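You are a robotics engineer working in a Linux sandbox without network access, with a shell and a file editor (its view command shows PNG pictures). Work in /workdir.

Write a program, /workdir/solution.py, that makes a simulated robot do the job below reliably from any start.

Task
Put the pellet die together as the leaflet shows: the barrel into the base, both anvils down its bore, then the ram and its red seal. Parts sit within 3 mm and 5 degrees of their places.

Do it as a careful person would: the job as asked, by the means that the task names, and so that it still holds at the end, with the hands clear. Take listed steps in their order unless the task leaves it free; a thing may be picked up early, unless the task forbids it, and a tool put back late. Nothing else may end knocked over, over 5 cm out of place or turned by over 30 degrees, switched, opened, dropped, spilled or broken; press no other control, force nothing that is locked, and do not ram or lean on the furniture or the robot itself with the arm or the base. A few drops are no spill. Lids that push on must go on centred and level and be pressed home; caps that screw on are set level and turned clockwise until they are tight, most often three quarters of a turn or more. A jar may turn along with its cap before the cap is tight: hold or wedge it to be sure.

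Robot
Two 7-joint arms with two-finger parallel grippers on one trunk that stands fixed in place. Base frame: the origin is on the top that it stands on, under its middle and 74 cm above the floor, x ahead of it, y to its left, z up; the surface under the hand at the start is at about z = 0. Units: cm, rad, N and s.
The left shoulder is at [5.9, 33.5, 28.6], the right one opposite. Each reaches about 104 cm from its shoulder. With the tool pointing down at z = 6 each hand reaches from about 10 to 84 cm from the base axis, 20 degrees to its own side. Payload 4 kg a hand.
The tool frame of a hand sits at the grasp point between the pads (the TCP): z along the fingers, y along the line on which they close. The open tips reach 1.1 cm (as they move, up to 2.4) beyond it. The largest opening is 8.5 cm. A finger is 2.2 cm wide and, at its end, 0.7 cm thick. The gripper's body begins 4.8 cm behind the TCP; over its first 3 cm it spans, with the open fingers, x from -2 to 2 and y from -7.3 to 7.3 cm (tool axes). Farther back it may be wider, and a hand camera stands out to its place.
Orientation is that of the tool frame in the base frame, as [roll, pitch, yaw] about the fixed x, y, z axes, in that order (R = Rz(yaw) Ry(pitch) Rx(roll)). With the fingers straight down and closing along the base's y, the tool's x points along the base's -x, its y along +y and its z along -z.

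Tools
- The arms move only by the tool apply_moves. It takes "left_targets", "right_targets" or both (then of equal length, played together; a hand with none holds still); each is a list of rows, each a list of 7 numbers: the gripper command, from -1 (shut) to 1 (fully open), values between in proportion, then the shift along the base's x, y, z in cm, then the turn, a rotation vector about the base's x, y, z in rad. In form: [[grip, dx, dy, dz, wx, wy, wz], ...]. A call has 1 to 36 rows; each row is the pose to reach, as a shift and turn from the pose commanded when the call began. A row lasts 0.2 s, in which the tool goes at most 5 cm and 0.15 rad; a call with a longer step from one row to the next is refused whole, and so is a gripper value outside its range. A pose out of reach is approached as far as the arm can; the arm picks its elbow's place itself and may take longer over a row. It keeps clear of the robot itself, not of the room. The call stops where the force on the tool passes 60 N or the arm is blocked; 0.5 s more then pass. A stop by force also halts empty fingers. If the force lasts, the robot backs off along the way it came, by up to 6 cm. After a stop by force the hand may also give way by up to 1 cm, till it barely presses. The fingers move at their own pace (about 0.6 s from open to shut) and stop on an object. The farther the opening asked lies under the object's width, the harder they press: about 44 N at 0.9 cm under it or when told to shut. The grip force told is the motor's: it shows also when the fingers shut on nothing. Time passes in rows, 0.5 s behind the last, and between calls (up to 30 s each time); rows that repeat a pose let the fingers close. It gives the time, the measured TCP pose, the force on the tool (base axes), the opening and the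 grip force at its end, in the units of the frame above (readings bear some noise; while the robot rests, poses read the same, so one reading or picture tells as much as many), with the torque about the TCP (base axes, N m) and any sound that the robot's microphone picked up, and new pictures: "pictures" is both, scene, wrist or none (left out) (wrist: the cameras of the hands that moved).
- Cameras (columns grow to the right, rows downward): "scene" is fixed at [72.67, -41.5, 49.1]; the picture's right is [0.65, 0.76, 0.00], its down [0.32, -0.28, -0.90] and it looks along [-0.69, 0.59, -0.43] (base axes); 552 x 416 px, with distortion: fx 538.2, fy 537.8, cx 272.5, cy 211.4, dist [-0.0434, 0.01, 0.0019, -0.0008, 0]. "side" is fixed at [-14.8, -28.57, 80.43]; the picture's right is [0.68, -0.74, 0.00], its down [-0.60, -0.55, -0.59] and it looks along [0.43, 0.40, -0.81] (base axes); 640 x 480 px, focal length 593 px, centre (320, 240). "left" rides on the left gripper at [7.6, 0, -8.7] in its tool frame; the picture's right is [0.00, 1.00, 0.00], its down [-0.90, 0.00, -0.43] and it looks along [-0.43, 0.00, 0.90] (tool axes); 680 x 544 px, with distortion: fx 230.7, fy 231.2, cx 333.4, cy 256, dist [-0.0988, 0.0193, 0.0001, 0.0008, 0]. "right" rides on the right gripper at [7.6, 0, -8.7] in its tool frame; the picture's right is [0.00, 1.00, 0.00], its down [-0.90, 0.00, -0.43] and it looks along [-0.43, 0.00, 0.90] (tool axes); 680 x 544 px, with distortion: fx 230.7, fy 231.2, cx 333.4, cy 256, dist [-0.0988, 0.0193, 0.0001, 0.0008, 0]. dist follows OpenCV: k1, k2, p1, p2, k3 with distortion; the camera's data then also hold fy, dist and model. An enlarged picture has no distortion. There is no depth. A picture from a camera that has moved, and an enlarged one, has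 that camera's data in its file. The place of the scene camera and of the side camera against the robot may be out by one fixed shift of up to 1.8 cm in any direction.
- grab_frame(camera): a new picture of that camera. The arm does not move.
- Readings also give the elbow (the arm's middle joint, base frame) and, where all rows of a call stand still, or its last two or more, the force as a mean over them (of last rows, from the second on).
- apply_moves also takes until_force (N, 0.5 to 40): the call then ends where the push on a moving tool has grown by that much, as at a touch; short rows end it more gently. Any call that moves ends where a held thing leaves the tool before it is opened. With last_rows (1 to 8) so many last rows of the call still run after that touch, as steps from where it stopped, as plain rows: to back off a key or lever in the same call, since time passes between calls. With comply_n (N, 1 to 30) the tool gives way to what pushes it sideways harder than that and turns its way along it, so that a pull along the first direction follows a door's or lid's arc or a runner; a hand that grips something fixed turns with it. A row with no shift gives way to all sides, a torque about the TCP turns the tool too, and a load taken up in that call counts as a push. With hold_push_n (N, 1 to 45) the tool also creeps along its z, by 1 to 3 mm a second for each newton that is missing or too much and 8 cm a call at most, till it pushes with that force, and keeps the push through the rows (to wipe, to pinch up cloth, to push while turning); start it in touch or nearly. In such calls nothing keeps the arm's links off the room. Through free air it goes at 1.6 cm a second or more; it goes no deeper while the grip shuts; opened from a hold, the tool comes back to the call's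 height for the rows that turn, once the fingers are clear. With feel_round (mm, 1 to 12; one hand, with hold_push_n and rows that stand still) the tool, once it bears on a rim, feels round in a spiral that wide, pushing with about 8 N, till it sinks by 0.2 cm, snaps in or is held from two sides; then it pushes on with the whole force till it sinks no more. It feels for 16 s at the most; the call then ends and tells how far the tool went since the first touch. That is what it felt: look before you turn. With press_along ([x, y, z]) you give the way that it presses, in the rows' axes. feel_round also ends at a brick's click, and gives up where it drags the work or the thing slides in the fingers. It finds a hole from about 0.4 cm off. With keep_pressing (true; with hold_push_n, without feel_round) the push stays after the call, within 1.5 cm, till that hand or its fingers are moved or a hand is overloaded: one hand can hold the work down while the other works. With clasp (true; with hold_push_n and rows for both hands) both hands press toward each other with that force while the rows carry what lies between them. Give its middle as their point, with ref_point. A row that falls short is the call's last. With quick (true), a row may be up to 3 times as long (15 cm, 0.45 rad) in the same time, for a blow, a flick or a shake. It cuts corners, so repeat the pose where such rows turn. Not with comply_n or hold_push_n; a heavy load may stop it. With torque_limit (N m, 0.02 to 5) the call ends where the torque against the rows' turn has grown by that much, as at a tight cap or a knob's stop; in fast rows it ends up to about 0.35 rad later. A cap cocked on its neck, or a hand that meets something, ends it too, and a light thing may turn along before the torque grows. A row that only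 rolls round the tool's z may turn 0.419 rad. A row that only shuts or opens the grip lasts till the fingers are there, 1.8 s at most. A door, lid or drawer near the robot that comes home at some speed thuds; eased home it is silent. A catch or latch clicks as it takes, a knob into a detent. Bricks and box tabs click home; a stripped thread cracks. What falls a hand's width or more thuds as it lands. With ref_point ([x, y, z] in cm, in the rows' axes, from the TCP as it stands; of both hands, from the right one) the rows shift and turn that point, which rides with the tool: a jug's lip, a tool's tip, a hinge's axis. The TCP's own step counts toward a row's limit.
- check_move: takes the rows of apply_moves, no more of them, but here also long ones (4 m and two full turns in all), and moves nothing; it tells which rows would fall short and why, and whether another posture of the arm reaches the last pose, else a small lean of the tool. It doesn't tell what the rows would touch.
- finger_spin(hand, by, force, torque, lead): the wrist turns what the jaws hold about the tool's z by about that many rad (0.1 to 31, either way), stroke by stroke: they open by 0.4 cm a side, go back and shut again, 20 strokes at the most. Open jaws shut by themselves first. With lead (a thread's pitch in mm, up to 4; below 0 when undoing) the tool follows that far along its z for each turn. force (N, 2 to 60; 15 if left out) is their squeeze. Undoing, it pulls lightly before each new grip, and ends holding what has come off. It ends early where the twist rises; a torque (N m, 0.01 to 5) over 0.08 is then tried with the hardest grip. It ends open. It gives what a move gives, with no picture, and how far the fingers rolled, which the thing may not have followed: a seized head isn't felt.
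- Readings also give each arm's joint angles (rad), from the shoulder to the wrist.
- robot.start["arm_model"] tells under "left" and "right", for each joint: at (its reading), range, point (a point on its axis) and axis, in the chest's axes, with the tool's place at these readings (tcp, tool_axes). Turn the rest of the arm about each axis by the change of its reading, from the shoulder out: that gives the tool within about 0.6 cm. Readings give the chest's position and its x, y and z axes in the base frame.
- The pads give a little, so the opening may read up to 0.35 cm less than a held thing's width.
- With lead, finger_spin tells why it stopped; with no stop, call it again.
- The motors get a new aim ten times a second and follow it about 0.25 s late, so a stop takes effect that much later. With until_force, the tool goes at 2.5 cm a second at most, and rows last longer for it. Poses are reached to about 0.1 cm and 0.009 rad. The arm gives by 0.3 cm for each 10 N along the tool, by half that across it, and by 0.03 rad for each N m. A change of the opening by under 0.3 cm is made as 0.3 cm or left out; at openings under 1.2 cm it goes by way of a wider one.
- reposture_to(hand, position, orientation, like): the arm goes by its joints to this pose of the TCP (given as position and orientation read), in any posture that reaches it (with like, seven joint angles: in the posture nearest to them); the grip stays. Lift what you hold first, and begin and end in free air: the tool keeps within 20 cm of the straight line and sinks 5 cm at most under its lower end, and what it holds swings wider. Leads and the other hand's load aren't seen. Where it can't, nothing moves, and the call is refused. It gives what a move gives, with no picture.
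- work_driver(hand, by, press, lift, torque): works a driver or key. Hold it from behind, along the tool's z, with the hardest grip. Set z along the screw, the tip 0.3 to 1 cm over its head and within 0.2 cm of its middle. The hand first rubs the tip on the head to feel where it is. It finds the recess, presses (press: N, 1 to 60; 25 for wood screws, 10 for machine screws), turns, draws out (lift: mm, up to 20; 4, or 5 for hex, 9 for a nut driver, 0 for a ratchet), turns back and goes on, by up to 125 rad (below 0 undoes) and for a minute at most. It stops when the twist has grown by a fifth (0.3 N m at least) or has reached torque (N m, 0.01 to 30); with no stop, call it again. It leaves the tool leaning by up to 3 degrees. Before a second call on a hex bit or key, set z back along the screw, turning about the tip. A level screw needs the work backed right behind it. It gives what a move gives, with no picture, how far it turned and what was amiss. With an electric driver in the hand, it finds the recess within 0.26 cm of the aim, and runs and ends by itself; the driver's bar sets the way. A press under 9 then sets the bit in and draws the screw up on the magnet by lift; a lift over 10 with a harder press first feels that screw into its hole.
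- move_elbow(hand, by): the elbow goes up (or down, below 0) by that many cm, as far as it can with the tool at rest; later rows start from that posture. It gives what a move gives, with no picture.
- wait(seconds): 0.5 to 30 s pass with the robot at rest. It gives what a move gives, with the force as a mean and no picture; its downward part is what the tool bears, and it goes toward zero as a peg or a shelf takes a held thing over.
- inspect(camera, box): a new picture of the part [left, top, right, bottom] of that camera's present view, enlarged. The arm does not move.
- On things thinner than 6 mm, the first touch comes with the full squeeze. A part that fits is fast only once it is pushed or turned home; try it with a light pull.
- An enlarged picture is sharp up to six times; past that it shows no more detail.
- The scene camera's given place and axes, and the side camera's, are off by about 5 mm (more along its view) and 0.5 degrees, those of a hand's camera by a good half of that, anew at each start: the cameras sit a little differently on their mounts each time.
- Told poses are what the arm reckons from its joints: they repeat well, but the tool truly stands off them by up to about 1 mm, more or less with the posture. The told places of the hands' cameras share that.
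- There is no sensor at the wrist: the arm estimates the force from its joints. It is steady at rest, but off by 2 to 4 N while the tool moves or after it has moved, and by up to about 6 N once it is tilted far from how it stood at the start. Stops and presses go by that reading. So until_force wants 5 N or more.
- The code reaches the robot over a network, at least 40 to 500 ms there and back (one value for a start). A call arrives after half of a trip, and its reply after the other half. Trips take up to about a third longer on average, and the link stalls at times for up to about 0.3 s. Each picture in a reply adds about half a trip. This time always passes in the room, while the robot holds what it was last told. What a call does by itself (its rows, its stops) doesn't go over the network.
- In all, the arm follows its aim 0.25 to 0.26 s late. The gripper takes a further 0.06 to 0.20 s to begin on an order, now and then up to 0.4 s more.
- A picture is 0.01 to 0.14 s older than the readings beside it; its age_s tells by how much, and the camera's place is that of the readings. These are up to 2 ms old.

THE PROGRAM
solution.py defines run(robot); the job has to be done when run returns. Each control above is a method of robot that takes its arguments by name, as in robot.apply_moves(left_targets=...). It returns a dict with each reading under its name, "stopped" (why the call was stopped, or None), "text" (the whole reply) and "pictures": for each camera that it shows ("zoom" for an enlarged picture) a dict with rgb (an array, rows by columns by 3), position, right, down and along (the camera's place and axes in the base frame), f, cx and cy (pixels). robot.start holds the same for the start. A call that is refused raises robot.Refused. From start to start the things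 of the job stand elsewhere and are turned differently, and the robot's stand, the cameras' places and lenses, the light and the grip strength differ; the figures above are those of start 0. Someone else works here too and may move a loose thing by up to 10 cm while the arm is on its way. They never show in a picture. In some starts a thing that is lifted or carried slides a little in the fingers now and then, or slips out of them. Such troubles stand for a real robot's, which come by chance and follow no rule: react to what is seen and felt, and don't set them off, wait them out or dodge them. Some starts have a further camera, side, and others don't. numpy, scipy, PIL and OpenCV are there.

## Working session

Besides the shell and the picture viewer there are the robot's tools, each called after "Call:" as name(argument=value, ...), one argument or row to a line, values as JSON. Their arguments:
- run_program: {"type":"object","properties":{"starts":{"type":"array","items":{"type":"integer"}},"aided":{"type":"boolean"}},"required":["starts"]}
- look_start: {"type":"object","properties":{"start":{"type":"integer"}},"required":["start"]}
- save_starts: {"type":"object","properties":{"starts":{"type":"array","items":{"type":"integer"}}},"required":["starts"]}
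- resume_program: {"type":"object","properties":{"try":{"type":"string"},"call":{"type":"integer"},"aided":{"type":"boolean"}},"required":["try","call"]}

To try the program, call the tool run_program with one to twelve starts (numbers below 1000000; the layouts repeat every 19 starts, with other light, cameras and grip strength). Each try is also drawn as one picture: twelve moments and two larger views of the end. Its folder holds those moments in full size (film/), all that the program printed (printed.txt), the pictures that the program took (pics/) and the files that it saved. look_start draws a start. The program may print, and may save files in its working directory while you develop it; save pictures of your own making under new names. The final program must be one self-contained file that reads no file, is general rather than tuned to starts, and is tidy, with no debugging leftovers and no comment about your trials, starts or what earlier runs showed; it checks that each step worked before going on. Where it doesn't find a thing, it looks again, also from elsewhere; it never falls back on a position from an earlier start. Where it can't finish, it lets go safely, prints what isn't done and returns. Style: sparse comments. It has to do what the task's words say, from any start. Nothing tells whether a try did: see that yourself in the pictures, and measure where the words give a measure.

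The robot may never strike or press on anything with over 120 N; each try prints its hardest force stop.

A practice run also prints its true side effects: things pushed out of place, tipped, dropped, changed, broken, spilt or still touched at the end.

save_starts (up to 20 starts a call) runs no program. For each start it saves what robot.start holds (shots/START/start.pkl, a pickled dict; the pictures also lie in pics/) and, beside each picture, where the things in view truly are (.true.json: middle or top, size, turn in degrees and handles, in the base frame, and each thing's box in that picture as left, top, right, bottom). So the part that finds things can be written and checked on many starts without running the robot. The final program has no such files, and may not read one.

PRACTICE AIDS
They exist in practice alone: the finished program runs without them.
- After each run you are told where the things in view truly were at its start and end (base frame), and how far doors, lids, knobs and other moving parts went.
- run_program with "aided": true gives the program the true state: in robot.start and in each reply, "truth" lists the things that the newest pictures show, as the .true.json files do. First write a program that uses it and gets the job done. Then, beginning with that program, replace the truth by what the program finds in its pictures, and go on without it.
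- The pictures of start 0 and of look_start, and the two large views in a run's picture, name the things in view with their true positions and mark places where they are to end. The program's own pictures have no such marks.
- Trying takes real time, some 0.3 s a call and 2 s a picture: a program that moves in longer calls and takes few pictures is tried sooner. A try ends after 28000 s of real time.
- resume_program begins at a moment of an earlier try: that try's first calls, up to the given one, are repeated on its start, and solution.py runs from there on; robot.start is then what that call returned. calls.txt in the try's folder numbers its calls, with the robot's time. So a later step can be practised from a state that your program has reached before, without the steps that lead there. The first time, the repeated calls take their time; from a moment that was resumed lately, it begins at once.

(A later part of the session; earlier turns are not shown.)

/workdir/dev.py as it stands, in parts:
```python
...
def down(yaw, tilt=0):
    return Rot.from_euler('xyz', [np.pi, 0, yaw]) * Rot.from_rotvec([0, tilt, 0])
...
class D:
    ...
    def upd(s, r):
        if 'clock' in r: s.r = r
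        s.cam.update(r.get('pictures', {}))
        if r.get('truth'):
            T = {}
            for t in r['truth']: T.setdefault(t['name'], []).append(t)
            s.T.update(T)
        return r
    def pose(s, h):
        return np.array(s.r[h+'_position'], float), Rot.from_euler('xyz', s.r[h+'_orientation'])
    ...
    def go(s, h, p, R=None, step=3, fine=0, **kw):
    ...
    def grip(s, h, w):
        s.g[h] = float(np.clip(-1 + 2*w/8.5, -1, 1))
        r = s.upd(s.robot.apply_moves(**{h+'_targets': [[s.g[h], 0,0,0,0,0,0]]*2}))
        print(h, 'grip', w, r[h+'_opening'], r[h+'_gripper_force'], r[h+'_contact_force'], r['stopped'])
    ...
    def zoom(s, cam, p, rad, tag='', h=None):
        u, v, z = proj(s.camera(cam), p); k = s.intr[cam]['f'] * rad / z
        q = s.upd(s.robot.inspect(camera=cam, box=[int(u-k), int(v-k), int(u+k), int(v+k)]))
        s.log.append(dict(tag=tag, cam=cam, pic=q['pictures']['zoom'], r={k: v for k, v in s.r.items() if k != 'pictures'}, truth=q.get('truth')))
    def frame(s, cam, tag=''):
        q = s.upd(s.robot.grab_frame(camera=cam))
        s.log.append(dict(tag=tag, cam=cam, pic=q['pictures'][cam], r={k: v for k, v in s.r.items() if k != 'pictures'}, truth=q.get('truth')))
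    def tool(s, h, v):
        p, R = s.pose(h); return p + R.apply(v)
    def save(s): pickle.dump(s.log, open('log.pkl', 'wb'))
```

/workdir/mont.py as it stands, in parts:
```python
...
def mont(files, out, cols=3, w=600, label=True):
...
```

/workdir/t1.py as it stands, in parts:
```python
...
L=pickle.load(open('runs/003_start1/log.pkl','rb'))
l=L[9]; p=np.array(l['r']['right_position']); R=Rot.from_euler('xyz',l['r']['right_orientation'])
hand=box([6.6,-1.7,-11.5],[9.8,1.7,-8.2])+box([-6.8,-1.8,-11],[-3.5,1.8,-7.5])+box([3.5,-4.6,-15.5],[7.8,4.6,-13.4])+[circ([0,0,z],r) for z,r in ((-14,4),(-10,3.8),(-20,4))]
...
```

View /workdir/v/a.jpg

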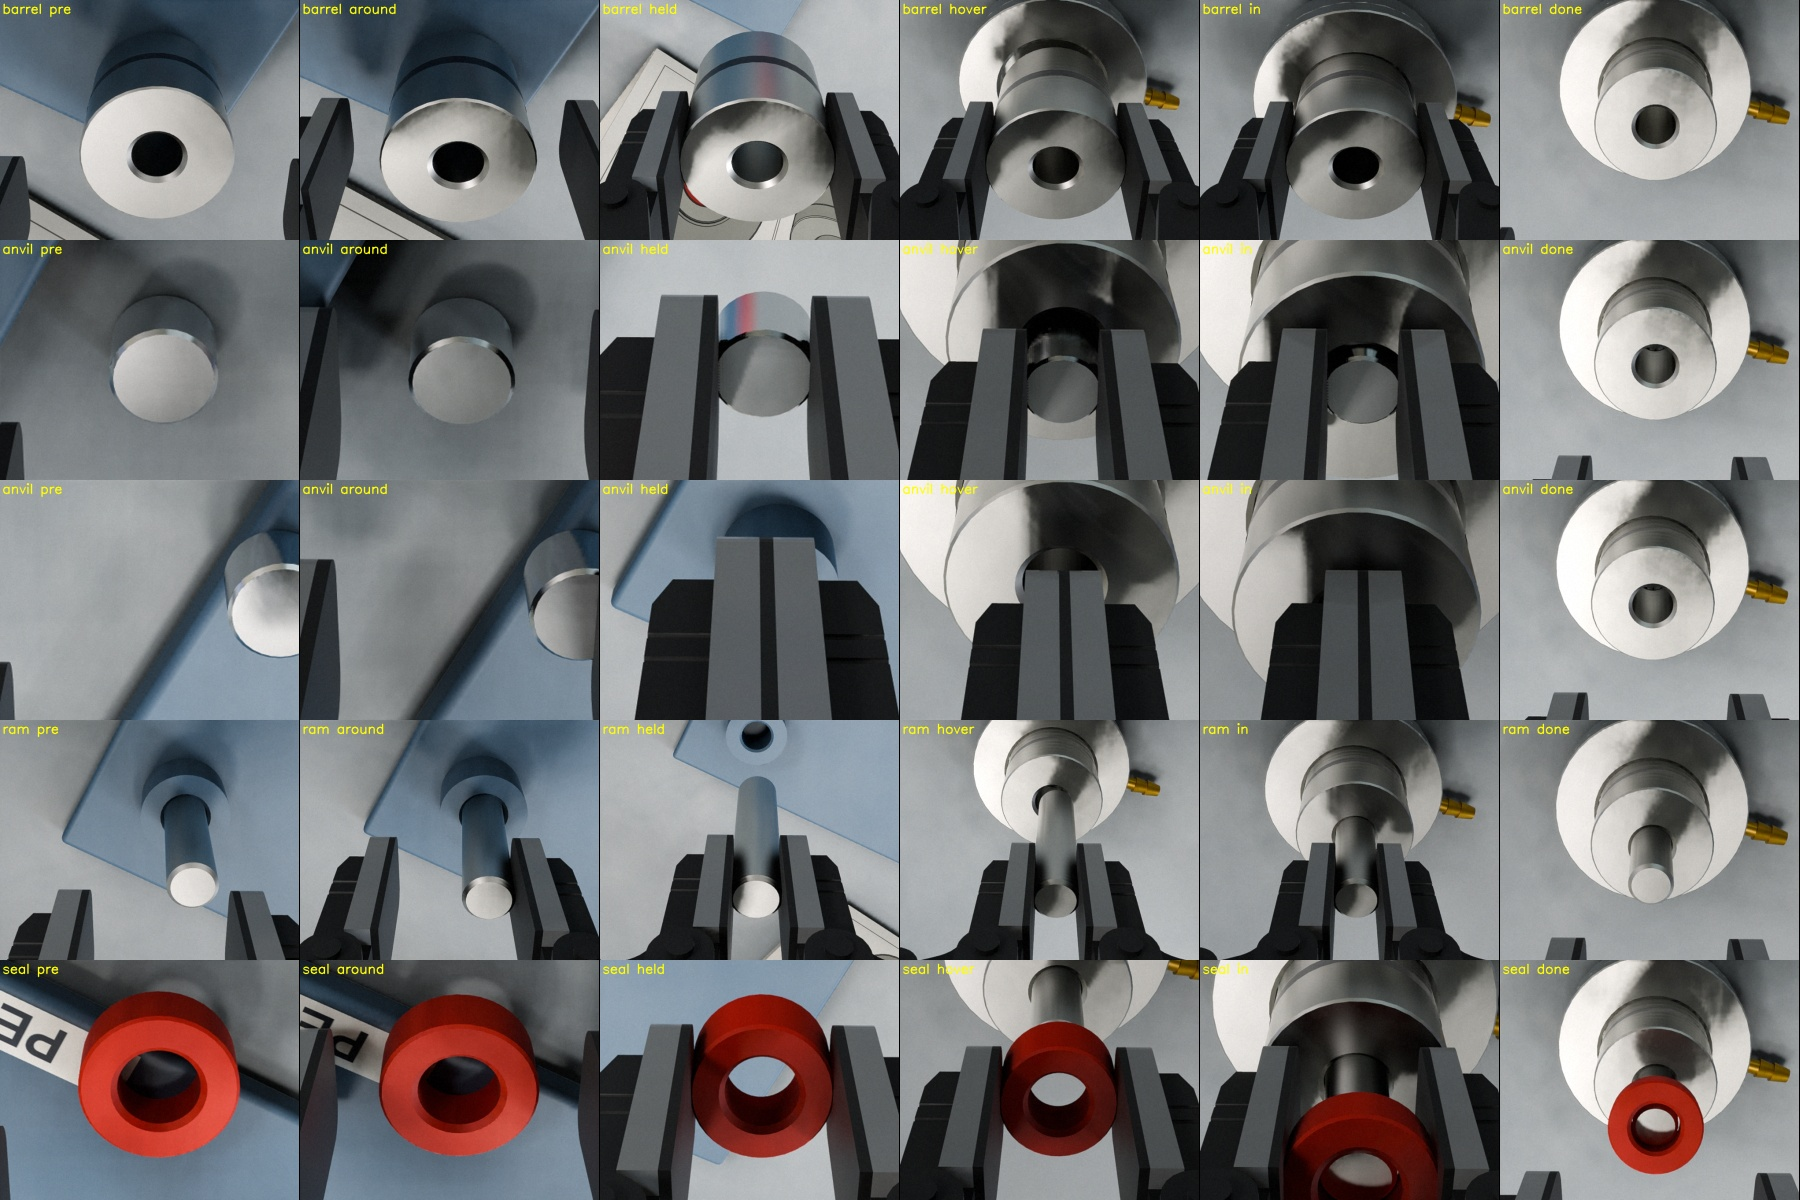

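```bash
cd /workdir; sed -n '78,98p' runs/006_start10/calls.txt | tr '\n' ';'; cat > solution.py <<'EOF'
import sys; sys.path.insert(0, '/workdir')
from dev import *
def run(robot):
    d = D(robot); h = 'left'
    d.intr['left'] = {k: v for k, v in robot.grab_frame(camera='left')['pictures']['left'].items() if k != 'rgb'}
    d.intr['scene'] = {k: v for k, v in robot.grab_frame(camera='scene')['pictures']['scene'].items() if k != 'rgb'}
    d.upd(robot.wait(seconds=0.5))
    R = down(-0.3); xy = lambda p, z: np.array([p[0], p[1], z]); base = [40.53, -8.37]; seal = [58.0, 7.3]
    print(d.pose(h)[0], d.r['left_opening'])
    def truth():
        d.frame(h, 'view')
        print('   TRUTH', [(n[4:], t['centre'], t['tilt']) for n in ('die ram', 'ram seal') for t in d.T[n]])
    try:
        d.grip(h, 4.2)
        d.go(h, xy(seal, 15), R); d.go(h, xy(seal, 3.35), R, step=1)
        for w in (2.2, 1.8, 1.4, 0): 
            d.grip(h, w); d.zoom(h, d.tool(h, [0, 0, 2]), 2, 'squeeze')
        d.go(h, xy(seal, 15), R); d.go(h, xy(base, 15), R); d.go(h, xy(base, 11.2), R, step=1, fine=1)
        truth()
        for z in np.arange(10.9, 7.7, -0.4):
            d.go(h, xy(base, z), R, step=0.15); truth()
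            if d.r[h+'_contact_force'][2] > 35: break
        d.zoom('scene', xy(base, 7), 4, 'in')
        d.grip(h, 4.2); d.go(h, xy(base, 15), R); truth(); d.zoom('scene', xy(base, 7), 4, 'in')
    finally:
        d.save()
EOF
```

```text
78 98.5 s apply_moves;79 98.5 s grab_frame;80 98.6 s inspect;81 100.8 s apply_moves;82 102.2 s apply_moves;83 103.5 s apply_moves;84 103.5 s inspect;85 105.5 s apply_moves;86 105.6 s inspect;87 107.0 s apply_moves;88 108.1 s apply_moves;89 111.0 s apply_moves;90 111.1 s inspect;91 113.3 s apply_moves;92 114.5 s apply_moves;93 114.5 s inspect;94 115.5 s apply_moves;95 116.6 s apply_moves;96 117.6 s apply_moves;97 118.8 s apply_moves;98 119.9 s apply_moves;
```

Call:
resume_program(
  try="006_start10",
  call=81,
  aided=true,
)

```text
start 10: the program ran to its end; ended at 133 s after 40 calls; force stops 0; side effects: none; picture: runs/007_start10/film.png
truly, at the start (base frame, cm): die base middle [40.0, -9.2, 1.2], turned 147.0 degrees; die barrel middle [49.8, 12.6, 2.8], turned 23.0 degrees; die anvil middle [51.5, 4.5, 0.5], turned -30.0 degrees; die anvil middle [65.8, 18.1, 1.3], turned 26.0 degrees; die ram middle [59.4, 20.5, 3.7], turned 45.0 degrees; ram seal middle [58.0, 7.3, 1.3], turned -106.0 degrees; pellet die leaflet middle [25.3, 14.7, 13.3], turned 36.0 degrees; die parts holder middle [56.9, 14.5, 1.2], turned 45.0 degrees
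truly, at the end (base frame, cm): die base middle [40.0, -9.2, 1.2], turned 147.0 degrees; die barrel middle [40.5, -8.4, 3.6], turned 23.0 degrees; die anvil middle [40.5, -8.4, 2.1], turned -21.0 degrees; die anvil middle [66.6, 18.9, 0.7], turned -44.0 degrees; die ram middle [40.5, -8.4, 5.5], turned 56.0 degrees; ram seal middle [40.6, -8.4, 8.4], turned -93.0 degrees; pellet die leaflet middle [25.3, 14.7, 13.3], turned 36.0 degrees; die parts holder middle [57.0, 14.4, 1.2], turned 45.0 degrees
rip 4.2 4.22 0.1 [-0.8, 0.0, 0.7] None
left go [58.   7.3 15. ] err [-0.02 -0.04  0.02] [0.001 0.007 0.005] F [0.1, -0.3, 0.7] 4.22 None
left go [58.    7.3   3.35] err [-0.01  0.03 -0.03] [-0.006 -0.001 -0.004] F [-0.5, -0.3, 1.1] 4.22 None
left grip 2.2 2.43 5.1 [-0.7, -0.5, 1.3] None
left grip 1.8 2.24 10.3 [-0.7, -0.4, 1.2] None
left grip 1.4 2.13 17.3 [-0.7, -0.4, 1.3] None
left grip 0 2.13 16.8 [-0.6, -0.5, 1.3] None
left go [58.   7.3 15. ] err [-0.01 -0.05  0.06] [ 0.005 -0.004  0.002] F [-0.2, -0.2, 0.2] 2.13 None
left go [40.53 -8.37 15.  ] err [ 0.04 -0.04 -0.01] [0.005 0.003 0.003] F [0.1, 1.1, 0.8] 2.13 None
   err [-0.02  0.07 -0.11] [-0.005  0.004  0.003]
left go [40.53 -8.37 11.2 ] err [-0.01 -0.03  0.04] [-0.004 -0.006 -0.005] F [-1.5, 0.2, 0.6] 2.13 None
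   TRUTH [('ram', [40.5, -8.3, 5.5], 0), ('seal', [40.6, -8.4, 9.2], 0)]
left go [40.53 -8.37 10.9 ] err [-0.03  0.    0.06] [ 0.002  0.002 -0.005] F [0.2, -0.8, 1.0] 2.13 None
   TRUTH [('ram', [40.5, -8.3, 5.5], 0), ('seal', [40.6, -8.4, 8.9], 1)]
left go [40.53 -8.37 10.5 ] err [ 0.04 -0.02  0.29] [0.002 0.002 0.003] F [-1.2, 0.5, 7.7] 2.13 None
   TRUTH [('ram', [40.6, -8.4, 5.5], 1), ('seal', [40.6, -8.4, 8.8], 1)]
left go [40.53 -8.37 10.1 ] err [ 0.06 -0.07  0.13] [-0.007 -0.005  0.003] F [-0.1, 0.6, 10.0] 2.58 None
   TRUTH [('ram', [40.5, -8.4, 5.5], 1), ('seal', [40.7, -8.5, 8.4], 17)]
left go [40.53 -8.37  9.7 ] err [ 0.02 -0.05  0.  ] [0.002 0.001 0.001] F [-0.1, 0.0, 8.6] 2.51 None
   TRUTH [('ram', [40.5, -8.4, 5.5], 1), ('seal', [40.6, -8.4, 8.4], 16)]
left go [40.53 -8.37  9.3 ] err [ 0.06 -0.05  0.36] [-0.005 -0.004 -0.   ] F [-1.3, 0.5, 13.5] 2.51 None
   TRUTH [('ram', [40.6, -8.4, 5.5], 1), ('seal', [40.7, -8.5, 8.4], 17)]
left go [40.53 -8.37  8.9 ] err [ 0.    0.01 -0.08] [ 0.002 -0.     0.002] F [-0.7, 0.2, 13.0] 2.47 None
   TRUTH [('ram', [40.5, -8.4, 5.5], 0), ('seal', [40.6, -8.4, 8.4], 16)]
left go [40.53 -8.37  8.5 ] err [ 0.01 -0.02  0.15] [ 0.001 -0.003  0.001] F [0.1, 0.2, 15.1] 2.47 None
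   TRUTH [('ram', [40.5, -8.4, 5.5], 0), ('seal', [40.6, -8.4, 8.4], 16)]
left go [40.53 -8.37  8.1 ] err [ 0.05 -0.02  0.  ] [-0.001  0.    -0.007] F [-0.8, 1.2, 15.6] 2.43 None
   TRUTH [('ram', [40.6, -8.4, 5.5], 1), ('seal', [40.7, -8.4, 8.4], 15)]
left grip 4.2 4.22 0.0 [-0.3, 0.7, 1.4] None
left go [40.53 -8.37 15.  ] err [-0.21  0.26 -0.91] [ 0.006  0.006 -0.   ] F [-1.3, -0.4, 0.8] 4.22 None
   TRUTH [('ram', [40.5, -8.4, 5.5], 0), ('seal', [40.6, -8.4, 8.4], 15)]
```

```bash
cd /workdir; python3 -c "
import pickle,cv2,mont
L=pickle.load(open('runs/007_start10/log.pkl','rb'))
L=[l for l in L if l['tag']!='view']
mont.mont([l['pic']['rgb'][:,:,::-1].copy() for l in [L[0],L[3],L[4],L[5]]],'v/a.jpg',4,460)
"
```

```text
(no output)
```

View /workdir/v/a.jpg

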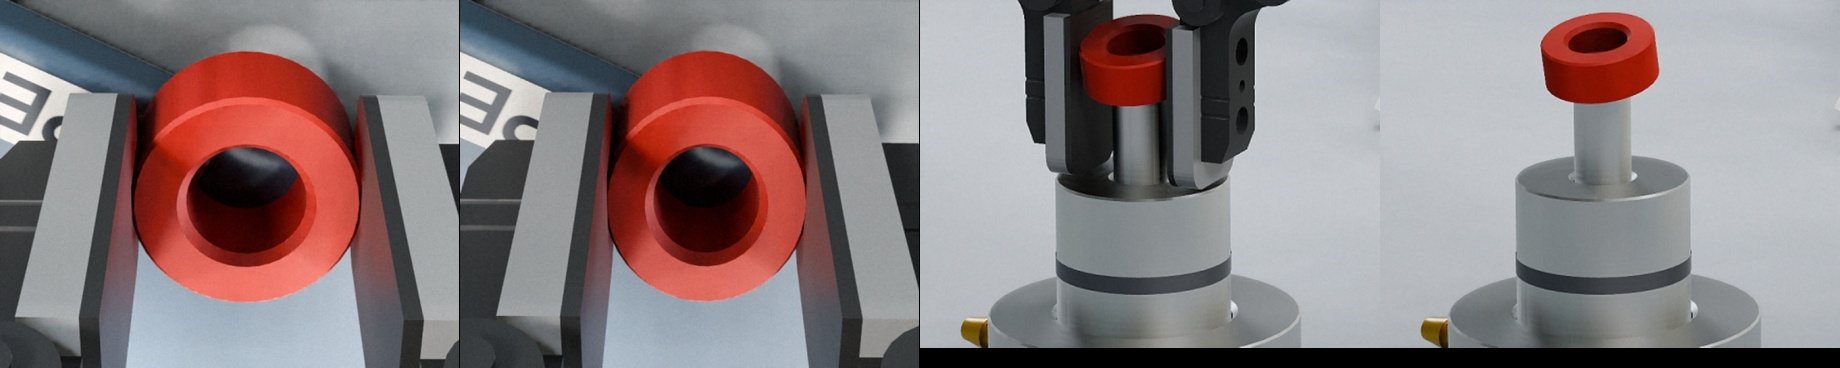

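```bash
cd /workdir; sed -i 's/for w in (2.2, 1.8, 1.4, 0): /for w in (2.48,):/' solution.py; sed -i 's/np.arange(10.9, 7.7, -0.4)/np.arange(10.9, 7.9, -0.4)/' solution.py
```

```text
(no output)
```

Call:
resume_program(
  try="006_start10",
  call=81,
  aided=true,
)

```text
start 10: the program ran to its end; ended at 127 s after 34 calls; force stops 0; side effects: none; picture: runs/008_start10/film.png
truly, at the start (base frame, cm): die base middle [40.0, -9.2, 1.2], turned 147.0 degrees; die barrel middle [49.8, 12.6, 2.8], turned 23.0 degrees; die anvil middle [51.5, 4.5, 0.5], turned -30.0 degrees; die anvil middle [65.8, 18.1, 1.3], turned 26.0 degrees; die ram middle [59.4, 20.5, 3.7], turned 45.0 degrees; ram seal middle [58.0, 7.3, 1.3], turned -106.0 degrees; pellet die leaflet middle [25.3, 14.7, 13.3], turned 36.0 degrees; die parts holder middle [56.9, 14.5, 1.2], turned 45.0 degrees
truly, at the end (base frame, cm): die base middle [40.0, -9.2, 1.2], turned 147.0 degrees; die barrel middle [40.5, -8.4, 3.6], turned 23.0 degrees; die anvil middle [66.6, 18.9, 0.7], turned -44.0 degrees; die ram middle [40.5, -8.4, 5.5], turned 49.0 degrees; ram seal middle [40.6, -8.5, 8.8], turned -102.0 degrees; pellet die leaflet middle [25.3, 14.7, 13.3], turned 36.0 degrees; die parts holder middle [57.0, 14.4, 1.2], turned 45.0 degrees
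[58.05  7.31 15.  ] 3.0
left grip 4.2 4.22 0.1 [-0.8, 0.0, 0.7] None
left go [58.   7.3 15. ] err [-0.02 -0.04  0.02] [0.001 0.007 0.005] F [0.1, -0.3, 0.7] 4.22 None
left go [58.    7.3   3.35] err [-0.01  0.03 -0.03] [-0.006 -0.001 -0.004] F [-0.5, -0.3, 1.1] 4.22 None
left grip 2.48 2.55 1.4 [-0.7, -0.4, 1.2] None
left go [58.   7.3 15. ] err [-0.02 -0.04  0.01] [ 0.006 -0.002  0.003] F [0.2, -0.5, 0.6] 2.55 None
left go [40.53 -8.37 15.  ] err [-0.01  0.06  0.01] [-0.003  0.001  0.003] F [1.0, 0.1, 1.3] 2.55 None
   err [ 0.   -0.01 -0.08] [-0.003  0.002  0.001]
left go [40.53 -8.37 11.2 ] err [ 0.   -0.03  0.02] [ 0.005  0.001 -0.007] F [-0.8, 0.6, 1.5] 2.55 None
   TRUTH [('ram', [40.5, -8.3, 5.5], 0), ('seal', [40.6, -8.4, 9.2], 1)]
left go [40.53 -8.37 10.9 ] err [ 0.05 -0.04  0.02] [-0.001 -0.007  0.002] F [0.2, 0.7, 1.4] 2.55 None
   TRUTH [('ram', [40.5, -8.3, 5.5], 0), ('seal', [40.7, -8.4, 8.9], 0)]
left go [40.53 -8.37 10.5 ] err [-0.02  0.03  0.03] [-0.003  0.001  0.002] F [-0.2, 0.6, 1.9] 2.55 None
   TRUTH [('ram', [40.5, -8.3, 5.5], 1), ('seal', [40.6, -8.4, 8.8], 1)]
left go [40.53 -8.37 10.1 ] err [ 0.02  0.02 -0.03] [0.004 0.002 0.001] F [-0.4, 0.3, 3.0] 2.55 None
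   TRUTH [('ram', [40.5, -8.3, 5.5], 1), ('seal', [40.6, -8.4, 8.8], 0)]
left go [40.53 -8.37  9.7 ] err [ 0.04 -0.04  0.1 ] [0.004 0.001 0.001] F [-0.6, 0.1, 2.7] 2.55 None
   TRUTH [('ram', [40.5, -8.4, 5.5], 1), ('seal', [40.6, -8.4, 8.8], 0)]
left go [40.53 -8.37  9.3 ] err [-0.01  0.01 -0.05] [-0.005 -0.001  0.002] F [-0.3, 0.5, 2.5] 2.55 None
   TRUTH [('ram', [40.6, -8.3, 5.5], 1), ('seal', [40.7, -8.4, 8.8], 1)]
left go [40.53 -8.37  8.9 ] err [-0.03  0.02 -0.03] [ 0.004  0.001 -0.007] F [0.2, 0.6, 2.4] 2.51 None
   TRUTH [('ram', [40.5, -8.3, 5.5], 1), ('seal', [40.6, -8.4, 8.8], 0)]
left go [40.53 -8.37  8.5 ] err [ 0.02 -0.01 -0.03] [-0.006 -0.001  0.002] F [-0.8, 0.4, 1.5] 2.51 None
   TRUTH [('ram', [40.5, -8.3, 5.5], 1), ('seal', [40.6, -8.4, 8.8], 1)]
left go [40.53 -8.37  8.1 ] err [-0.06 -0.02  0.07] [ 0.003 -0.001  0.001] F [1.4, -0.7, 2.7] 2.51 None
   TRUTH [('ram', [40.5, -8.4, 5.5], 0), ('seal', [40.6, -8.4, 8.8], 0)]
left grip 4.2 4.22 0.0 [1.3, -0.7, 2.4] None
left go [40.53 -8.37 15.  ] err [0.02 0.01 0.02] [ 0.002 -0.     0.001] F [-0.6, 0.8, 0.3] 4.26 None
   TRUTH [('ram', [40.5, -8.4, 5.5], 0), ('seal', [40.6, -8.5, 8.8], 1)]
```

```bash
cd /workdir; tail -4 runs/008_start10/calls.txt; cat > solution.py <<'EOF'
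import sys; sys.path.insert(0, '/workdir')
from dev import *
def run(robot):
    d = D(robot); h = 'left'
    d.intr['left'] = {k: v for k, v in robot.grab_frame(camera='left')['pictures']['left'].items() if k != 'rgb'}
    d.intr['scene'] = {k: v for k, v in robot.grab_frame(camera='scene')['pictures']['scene'].items() if k != 'rgb'}
    d.upd(robot.wait(seconds=0.5))
    R = down(-0.3); xy = lambda p, z: np.array([p[0], p[1], z]); base = [40.5, -8.35]
    def truth():
        d.frame(h, 'view')
        print('   TRUTH', [(n[4:], t['centre'], t['tilt']) for n in ('die ram', 'ram seal') for t in d.T[n]])
    try:
        d.zoom(h, xy(base, 8.8), 2, 'top'); d.zoom('scene', xy(base, 7), 4, 'in')
        d.grip(h, 1.6)
        d.go(h, xy(base, 12.0), R, step=1, fine=1)
        truth()
        for z in np.arange(11.6, 8.6, -0.35):
            d.go(h, xy(base, z), R, step=0.1); truth()
            if d.r[h+'_contact_force'][2] > 40: break
        d.zoom('scene', xy(base, 7), 4, 'in')
        d.go(h, xy(base, 15), R); truth(); d.zoom('scene', xy(base, 7), 4, 'in')
    finally:
        d.save()
EOF
```

```text
112 125.6 s apply_moves
113 126.8 s apply_moves
114 126.8 s grab_frame
115 126.9 s inspect
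```

Call:
resume_program(
  try="008_start10",
  call=113,
  aided=true,
)

```text
start 10: the program ran to its end; ended at 148 s after 31 calls; force stops 0; side effects: none; picture: runs/009_start10/film.png
truly, at the start (base frame, cm): die base middle [40.0, -9.2, 1.2], turned 147.0 degrees; die barrel middle [49.8, 12.6, 2.8], turned 23.0 degrees; die anvil middle [51.5, 4.5, 0.5], turned -30.0 degrees; die anvil middle [65.8, 18.1, 1.3], turned 26.0 degrees; die ram middle [59.4, 20.5, 3.7], turned 45.0 degrees; ram seal middle [58.0, 7.3, 1.3], turned -106.0 degrees; pellet die leaflet middle [25.3, 14.7, 13.3], turned 36.0 degrees; die parts holder middle [56.9, 14.5, 1.2], turned 45.0 degrees
truly, at the end (base frame, cm): die base middle [40.0, -9.2, 1.2], turned 147.0 degrees; die barrel middle [40.6, -8.4, 3.6], turned 23.0 degrees; die anvil middle [66.6, 18.9, 0.7], turned -44.0 degrees; die ram middle [40.5, -8.4, 5.5], turned 46.0 degrees; ram seal middle [40.6, -8.4, 6.1], turned -104.0 degrees; pellet die leaflet middle [25.3, 14.7, 13.3], turned 36.0 degrees; die parts holder middle [57.0, 14.4, 1.2], turned 45.0 degrees
left grip 1.6 1.63 0.1 [-0.4, 0.8, 1.2] None
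   err [-0.05  0.02 -0.06] [-0.003  0.001  0.002]
left go [40.5  -8.35 12.  ] err [0.05 0.05 0.1 ] [-0.003  0.001 -0.007] F [-0.7, 0.4, 1.6] 1.63 None
   TRUTH [('ram', [40.5, -8.4, 5.5], 0), ('seal', [40.6, -8.5, 8.8], 1)]
left go [40.5  -8.35 11.6 ] err [-0.01 -0.05  0.06] [ 0.002  0.001 -0.   ] F [-1.1, 0.8, 3.1] 1.63 None
   TRUTH [('ram', [40.5, -8.4, 5.5], 0), ('seal', [40.6, -8.5, 8.8], 1)]
left go [40.5  -8.35 11.25] err [ 0.05 -0.06  0.33] [ 0.001 -0.    -0.002] F [-1.9, 0.3, 8.2] 1.63 None
   TRUTH [('ram', [40.6, -8.4, 5.5], 1), ('seal', [40.7, -8.5, 8.7], 1)]
left go [40.5  -8.35 10.9 ] err [ 0.04 -0.09  0.26] [-0.006 -0.008  0.009] F [-1.0, 1.7, 13.4] 1.63 None
   TRUTH [('ram', [40.6, -8.4, 5.5], 1), ('seal', [40.7, -8.5, 8.3], 1)]
left go [40.5  -8.35 10.55] err [ 0.06 -0.02  0.14] [-0.003 -0.003 -0.   ] F [-1.0, 1.3, 14.6] 1.63 None
   TRUTH [('ram', [40.6, -8.4, 5.5], 1), ('seal', [40.6, -8.4, 7.8], 1)]
left go [40.5  -8.35 10.2 ] err [ 0.02 -0.03  0.04] [-0.004 -0.001 -0.   ] F [-0.7, 0.9, 15.0] 1.63 None
   TRUTH [('ram', [40.6, -8.4, 5.5], 1), ('seal', [40.6, -8.4, 7.3], 0)]
left go [40.5  -8.35  9.85] err [ 0.01 -0.02 -0.02] [ 0.005  0.004 -0.002] F [-0.1, 0.2, 15.4] 1.63 None
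   TRUTH [('ram', [40.6, -8.4, 5.5], 0), ('seal', [40.6, -8.4, 6.9], 0)]
left go [40.5  -8.35  9.5 ] err [-0.01 -0.01  0.03] [ 0.005  0.004 -0.   ] F [0.0, 0.3, 14.1] 1.63 None
   TRUTH [('ram', [40.5, -8.4, 5.5], 0), ('seal', [40.6, -8.4, 6.6], 0)]
left go [40.5  -8.35  9.15] err [ 0.01  0.03 -0.02] [-0.003 -0.003 -0.002] F [-1.9, -0.6, 15.5] 1.63 None
   TRUTH [('ram', [40.6, -8.4, 5.5], 1), ('seal', [40.6, -8.4, 6.2], 0)]
left go [40.5  -8.35  8.8 ] err [-0.03 -0.02  0.19] [-0.001 -0.005  0.   ] F [-1.9, 1.7, 18.3] 1.63 None
   TRUTH [('ram', [40.6, -8.4, 5.5], 0), ('seal', [40.6, -8.4, 6.1], 0)]
left go [40.5  -8.35 15.  ] err [-0.21  0.27 -1.04] [ 0.011  0.011 -0.   ] F [-0.3, 0.4, 0.7] 1.63 None
   TRUTH [('ram', [40.5, -8.4, 5.5], 0), ('seal', [40.6, -8.4, 6.1], 0)]
```

```bash
cd /workdir
cat > p1_vision.py <<'EOF'
"""Assemble the pellet die: barrel into the base, two anvils, the ram, then the red seal.

Units are cm, rad and N. A pose is a 4x4 matrix; a part's axis is its pose's z.
"""
import itertools
from dataclasses import dataclass
from functools import cached_property

import cv2
import numpy as np
from scipy.spatial.transform import Rotation

X, Y, UP = np.eye(3)


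# ---------------------------------------------------------------- geometry

def unit(v):
    return v / np.maximum(np.linalg.norm(v, axis=-1, keepdims=True), 1e-9)


def wrap(angle):
    return (angle + np.pi) % (2 * np.pi) - np.pi


def pose(position=(0, 0, 0), turn=(0, 0, 0)):
    m = np.eye(4)
    m[:3, :3] = Rotation.from_rotvec(np.asarray(turn, float)).as_matrix()
    m[:3, 3] = position
    return m


def along(position, axis):
    """The pose at `position` whose z is `axis`."""
    cross = np.cross(UP, axis)
    hinge = unit(cross) if cross.any() else X
    return pose(position, hinge * np.arctan2(np.linalg.norm(cross), axis[2]))


def shifted(m, by):
    return pose(by) @ m


def apply(m, points):
    return np.asarray(points) @ m[:3, :3].T + m[:3, 3]


def turn_between(a, b):
    return Rotation.from_matrix(b[:3, :3] @ a[:3, :3].T).as_rotvec()


def gap(a, b):
    return np.linalg.norm(a[:3, 3] - b[:3, 3])


def flat_gap(a, b):
    return np.linalg.norm(a[:2, 3] - b[:2, 3])


def tilt(m):
    return np.arccos(np.clip(m[2, 2], -1, 1))


def segments(pairs, spacing):
    """Points and tangents along straight edges."""
    points, tangents = [], []
    for a, b in np.asarray(pairs, float):
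        n = max(2, int(np.linalg.norm(b - a) / spacing))
        points.append(a + np.outer((np.arange(n) + 0.5) / n, b - a))
        tangents.append(np.tile(unit(b - a), (n, 1)))
    return np.vstack(points), np.vstack(tangents)


# ---------------------------------------------------------------- shapes

@dataclass(eq=False)
class Part:
    """A turned part, with its origin in its middle."""
    name: str
    radius: float
    height: float
    chamfer: float
    bore: float = 0.0
    bore_chamfer: float = 0.0
    bands: tuple = ()

    def edges(self, eye, n=48):
        """Points and tangents of the rims and flanks that are seen from `eye`."""
        r, h, c, k = self.radius, self.height / 2, self.chamfer, self.bore_chamfer
        angle = np.arange(n) * 2 * np.pi / n
        out = np.column_stack([np.cos(angle), np.sin(angle), np.zeros(n)])
        around = np.cross(UP, out)
        rims = [(r, z, [(1, 0)]) for z in self.bands]
        for s in (1, -1):
            rims += [(r - c, s * h, [(0, s), (1, s)]), (r, s * (h - c), [(1, 0), (1, s)])]
            if self.bore and s * eye[2] > h:
                rims += [(self.bore + k, s * h, [(0, s)]), (self.bore, s * (h - k), [(-1, s)])]
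        points, tangents = [], []
        for radius, z, faces in rims:
            ring = radius * out + z * UP
            seen = np.any([np.sum((a * out + b * UP) * (eye - ring), 1) > 0 for a, b in faces], 0)
            points.append(ring[seen])
            tangents.append(around[seen])
        reach = np.hypot(*eye[:2])
        if reach > 1.5 * r:
            for s in (1, -1):
                a = np.arctan2(eye[1], eye[0]) + s * np.arccos(r / reach)
                foot = np.array([r * np.cos(a), r * np.sin(a), 0])
                extent = self.height * reach / np.linalg.norm(eye)
                count = np.clip(extent * n / (2 * np.pi * r), 2, n / 2)
                flank = segments([(foot - (h - c) * UP, foot + (h - c) * UP)], self.height / count)
                points.append(flank[0])
                tangents.append(flank[1])
        return np.vstack(points), np.vstack(tangents)


BASE = Part("base", 3.6, 2.4, 0.05, 2.03, 0.1)
BARREL = Part("barrel", 2.0, 4.0, 0.05, 0.68, 0.1, bands=(-0.5, -0.15))
ANVIL = Part("anvil", 0.65, 1.0, 0.05)
RAM = Part("ram", 0.65, 5.8, 0.1)
SEAL = Part("seal", 1.3, 1.0, 0.05, 0.66, 0.1)


# ---------------------------------------------------------------- pictures

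class View:
    """A picture with its camera model; `frame` has the axes right, down and along."""

    def __init__(self, picture, frame=None):
        self.rgb = picture.get("rgb")
        if frame is None:
            frame = np.eye(4)
            frame[:3] = np.column_stack([picture[k] for k in ("right", "down", "along", "position")])
        self.frame, self.eye = frame, frame[:3, 3]
        self.f = np.array([picture["f"], picture.get("fy", picture["f"])])
        self.centre = np.array([picture["cx"], picture["cy"]]) - 0.5
        self.dist = np.asarray(picture.get("dist", np.zeros(5)), float)
        self.size = np.array(self.rgb.shape[1::-1])

    def project(self, points):
        local = (np.asarray(points) - self.eye) @ self.frame[:3, :3]
        xy = local[..., :2] / np.maximum(local[..., 2:], 1e-3)
        r2 = np.minimum(np.sum(xy ** 2, -1, keepdims=True), 9)
        k1, k2, p1, p2 = self.dist[:4]
        skew = 2 * xy * (xy @ [p2, p1])[..., None] + r2 * [p2, p1]
        return (xy * (1 + k1 * r2 + k2 * r2 ** 2) + skew) * self.f + self.centre

    def on_plane(self, pixels, z):
        xy = (np.asarray(pixels, float).reshape(-1, 1, 2) - self.centre) / self.f
        xy = cv2.undistortPoints(xy, np.eye(3), self.dist).reshape(-1, 2)
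        rays = np.column_stack([xy, np.ones(len(xy))]) @ self.frame[:3, :3].T
        return self.eye + rays * ((z - self.eye[2]) / np.minimum(rays[:, 2:], -1e-3))

    def inside(self, pixels, margin=2):
        return np.all((pixels >= margin) & (pixels < self.size - 1 - margin), -1)

    def scale(self, point):
        """Pixels for each cm at `point`."""
        return self.f[0] / max((point - self.eye) @ self.frame[:3, 2], 1.0)

    def trace(self, points, tangents):
        pixels = self.project(points)
        t = unit(self.project(points + 0.01 * tangents) - pixels)
        return pixels, t[:, ::-1] * [1, -1]

    @cached_property
    def tone(self):
        return cv2.GaussianBlur(22 * np.sqrt(self.rgb.astype(np.float32) + 8), (0, 0), 0.9)

    @cached_property
    def gradients(self):
        gx = cv2.Sobel(self.tone, cv2.CV_32F, 1, 0, scale=1 / 8)
        gy = cv2.Sobel(self.tone, cv2.CV_32F, 0, 1, scale=1 / 8)
        return (gx * gx).mean(2), (gy * gy).mean(2), (gx * gy).mean(2)

    @cached_property
    def grain(self):
        xx, yy, _ = self.gradients
        return max(1.0, 3 * float(np.sqrt(np.percentile((xx + yy)[::3, ::3], 35))))

    @cached_property
    def directions(self):
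        """Edge directions as doubled angles, weighted by a strength that saturates."""
        xx, yy, xy = self.gradients
        return (xx - yy + 2j * xy).astype(np.complex64) / (xx + yy + self.grain ** 2)

    def edge_offsets(self, pixels, normals, window):
        """For each point, the offset along its normal to the likeliest edge, and its weight."""
        steps = np.arange(-int(window) - 2, int(window) + 3)
        profile = 0
        for side in (-1.5, 0, 1.5):
            at = (pixels + side * normals[:, ::-1] * [1, -1])[:, None] + steps[:, None] * normals[:, None]
            profile = profile + cv2.remap(self.tone, at.astype(np.float32), None, cv2.INTER_LINEAR,
                                          borderMode=cv2.BORDER_REPLICATE) / 3
        slope = np.sqrt(np.mean((profile[:, 2:] - profile[:, :-2]) ** 2, 2)) / 2
        before, here, after = slope[:, :-2], slope[:, 1:-1], slope[:, 2:]
        offset = steps[2:-2] + 0.5 * (before - after) / np.minimum(before - 2 * here + after, -1e-6)
        strength = ((here > before) & (here >= after)) * here ** 2 / (here ** 2 + (2 * self.grain) ** 2)
        best = np.argmax(strength * np.exp(-1.5 * (offset / window) ** 2), 1)[:, None]
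        return np.take_along_axis(offset, best, 1)[:, 0], np.take_along_axis(strength, best, 1)[:, 0]


def visible_edges(view, shape, at, hidden=None, n=48):
    points, tangents = shape.edges(apply(np.linalg.inv(at), view.eye), n)
    points, tangents = apply(at, points), tangents @ at[:3, :3].T
    if hidden is not None:
        shown = ~hidden(points)
        points, tangents = points[shown], tangents[shown]
    pixels, normals = view.trace(points, tangents)
    keep = view.inside(pixels)
    return points[keep], pixels[keep], normals[keep]


def agreement(view, shape, at, hidden=None):
    """The share of the shape's edges that the picture shows, from 0 to 1."""
    points, pixels, normals = visible_edges(view, shape, at, hidden)
    if len(points) < 20:
        return 0.0
    offset, strength = view.edge_offsets(pixels, normals, 2)
    u, v = np.rint(pixels + np.clip(offset, -2, 2)[:, None] * normals).astype(int).T
    aligned = (view.directions[v, u] * (normals @ [1, -1j]) ** 2).real
    return float(np.mean(np.maximum(aligned, 0) ** 2 * (strength > 0) * np.exp(-(offset / 1.5) ** 2)))


def fit(view, shape, guess, sigma, window=8, hidden=None, prior=None):
    """Lay the shape's edges on the picture's; `sigma` is the prior's spread in its own axes."""
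    prior = guess if prior is None else prior
    axes, sigma, at = prior[:3, :3], np.asarray(sigma, float), guess.copy()
    for w in np.geomspace(max(window, 2), 2, 7):
        points, pixels, normals = visible_edges(view, shape, at, hidden, 72)
        if len(points) < 20:
            break
        offset, strength = view.edge_offsets(pixels, normals, w)
        motions = [np.broadcast_to(a, points.shape) for a in axes.T]
        motions += [np.cross(a, points - at[:3, 3]) for a in axes.T]
        jac = np.column_stack([np.sum((view.project(points + 1e-3 * m) - pixels) * normals, 1) / 1e-3
                               for m in motions])
        away = np.r_[(at[:3, 3] - prior[:3, 3]) @ axes, turn_between(prior, at) @ axes]
        step = np.zeros(6)
        for spread in (w, w / 2, w / 3):
            weight = strength / (1 + ((offset - jac @ step) / spread) ** 2) ** 2 / (2 * w) ** 2
            normal = jac.T @ (jac * weight[:, None]) + np.diag(sigma ** -2)
            step = np.linalg.solve(normal, jac.T @ (weight * offset) - away / sigma ** 2)
        at[:3, :3] = pose(turn=axes @ step[3:])[:3, :3] @ at[:3, :3]
        at[:3, 3] += axes @ step[:3]
    return at, agreement(view, shape, at, hidden)
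EOF
cat > vis.py <<'EOF'
import cv2, numpy as np, pickle, mont
def overlay(S, view, items, k=1, label=''):
    m=cv2.resize(view.rgb[:,:,::-1],None,fx=k,fy=k,interpolation=cv2.INTER_CUBIC).copy()
    for it in items:
        shape,at=it[:2]; hid=it[2] if len(it)>2 else None
        _,px,_=S.visible_edges(view,shape,at,hid,72)
        for u in (px+0.5)*k-0.5: cv2.circle(m,(int(u[0]*16),int(u[1]*16)),14,(0,255,0),-1,cv2.LINE_AA,4)
    cv2.putText(m,label,(5,24),0,0.7,(0,255,255),2)
    return m
EOF
cat > t2.py <<'EOF'
import p1_vision as S, numpy as np, pickle, vis, mont
from p1_vision import *
np.set_printoptions(precision=3,suppress=True,linewidth=180)
L=pickle.load(open('runs/003_start1/log.pkl','rb'))
def tool(l,h='right'):
    m=np.eye(4); m[:3,:3]=Rotation.from_euler('xyz',l['r'][h+'_orientation']).as_matrix(); m[:3,3]=l['r'][h+'_position']; return m
for l in L[0:40:6]:
    if l['cam']=='right': print((np.linalg.inv(tool(l))@View(l['pic']).frame)[:3].ravel())
P={'base':(BASE,[15.36,13.0,1.2]),'barrel':(BARREL,[12.8,-6.6,2.8]),'anvil':(ANVIL,[21.3,-10.1,1.3]),'seal':(SEAL,[21.4,-4.9,1.3]),'ram':(RAM,[18.9,-17.7,3.7])}
ims=[];res=[]
for i,l in enumerate(L):
    if l['tag'] in P:
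        part,c=P[l['tag']]; v=View(l['pic']); hid=(lambda p:p[:,2]<3.2) if part is RAM else None
        best=max((fit(v,part,pose(np.array(c)+[dx,dy,0]),[1,1,.3,.002,.002,.002],12,hid) for dx in (-.3,0,.3) for dy in (-.3,0,.3)),key=lambda r:r[1])
        print(i,l['tag'],best[0][:3,3]-c,round(best[1],2),round(v.grain,1)); res.append((i,best[0]))
        if i<17 or i in (25,): ims.append(vis.overlay(S,v,[(part,best[0],hid)],label=l['tag']))
pickle.dump(res,open('v/res.pkl','wb'))
mont.mont(ims,'v/a.jpg',3,680)
EOF
python3 t2.py
```

```text
[ 0.    -0.902 -0.432  7.62   1.     0.     0.001 -0.022 -0.001 -0.432  0.902 -8.64 ]
[ 0.001 -0.902 -0.431  7.656  1.     0.001  0.    -0.049  0.    -0.431  0.902 -8.707]
[ 0.    -0.902 -0.432  7.608  1.    -0.001  0.002  0.001 -0.002 -0.432  0.902 -8.725]
[ 0.003 -0.903 -0.429  7.561  1.     0.002  0.003 -0.005 -0.002 -0.429  0.903 -8.695]
[ 0.001 -0.905 -0.426  7.632  1.     0.002 -0.001  0.091  0.001 -0.426  0.905 -8.705]
[ 0.003 -0.903 -0.429  7.631  1.     0.003  0.001  0.007  0.    -0.429  0.903 -8.707]
[ 0.004 -0.903 -0.429  7.673  1.     0.005  0.     0.015  0.002 -0.429  0.903 -8.611]
12 base [ 0.038 -0.004 -0.15 ] 0.75 1.0
13 barrel [ 0.033 -0.056 -0.097] 0.59 1.4
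14 seal [-0.079  0.054  0.036] 0.55 1.1
15 anvil [-0.066  0.05   0.01 ] 0.72 1.0
16 ram [ 0.021 -0.037 -0.068] 0.81 1.0
18 base [ 0.031 -0.007 -0.131] 0.71 1.0
19 barrel [-0.248 -0.196 -0.014] 0.09 1.3
20 seal [-0.036  0.086 -0.068] 0.55 1.0
21 anvil [-0.034  0.054 -0.127] 0.7 1.0
22 ram [-0.263 -0.171  0.042] 0.09 1.6
24 base [ 0.034  0.017 -0.097] 0.7 1.0
25 barrel [ 0.019 -0.063 -0.205] 0.61 1.2
26 seal [-0.004  0.139 -0.036] 0.52 1.2
27 anvil [-0.017  0.143 -0.082] 0.42 1.2
28 ram [ 0.017  0.025 -0.19 ] 0.77 1.1
30 base [ 0.029  0.044 -0.123] 0.72 1.0
31 barrel [ 0.134  0.08  -0.09 ] 0.22 1.2
32 seal [ 0.039  0.088 -0.082] 0.56 1.1
33 anvil [ 0.021  0.085 -0.111] 0.75 1.0
34 ram [ 0.035  0.032 -0.174] 0.83 1.0
36 base [ 0.136 -0.016 -0.116] 0.62 1.1
37 barrel [ 0.134 -0.051 -0.181] 0.54 1.1
38 seal [ 0.074  0.031 -0.062] 0.25 1.0
39 anvil [ 0.114  0.025 -0.097] 0.66 1.0
40 ram [ 0.139  0.023 -0.088] 0.85 1.0
```

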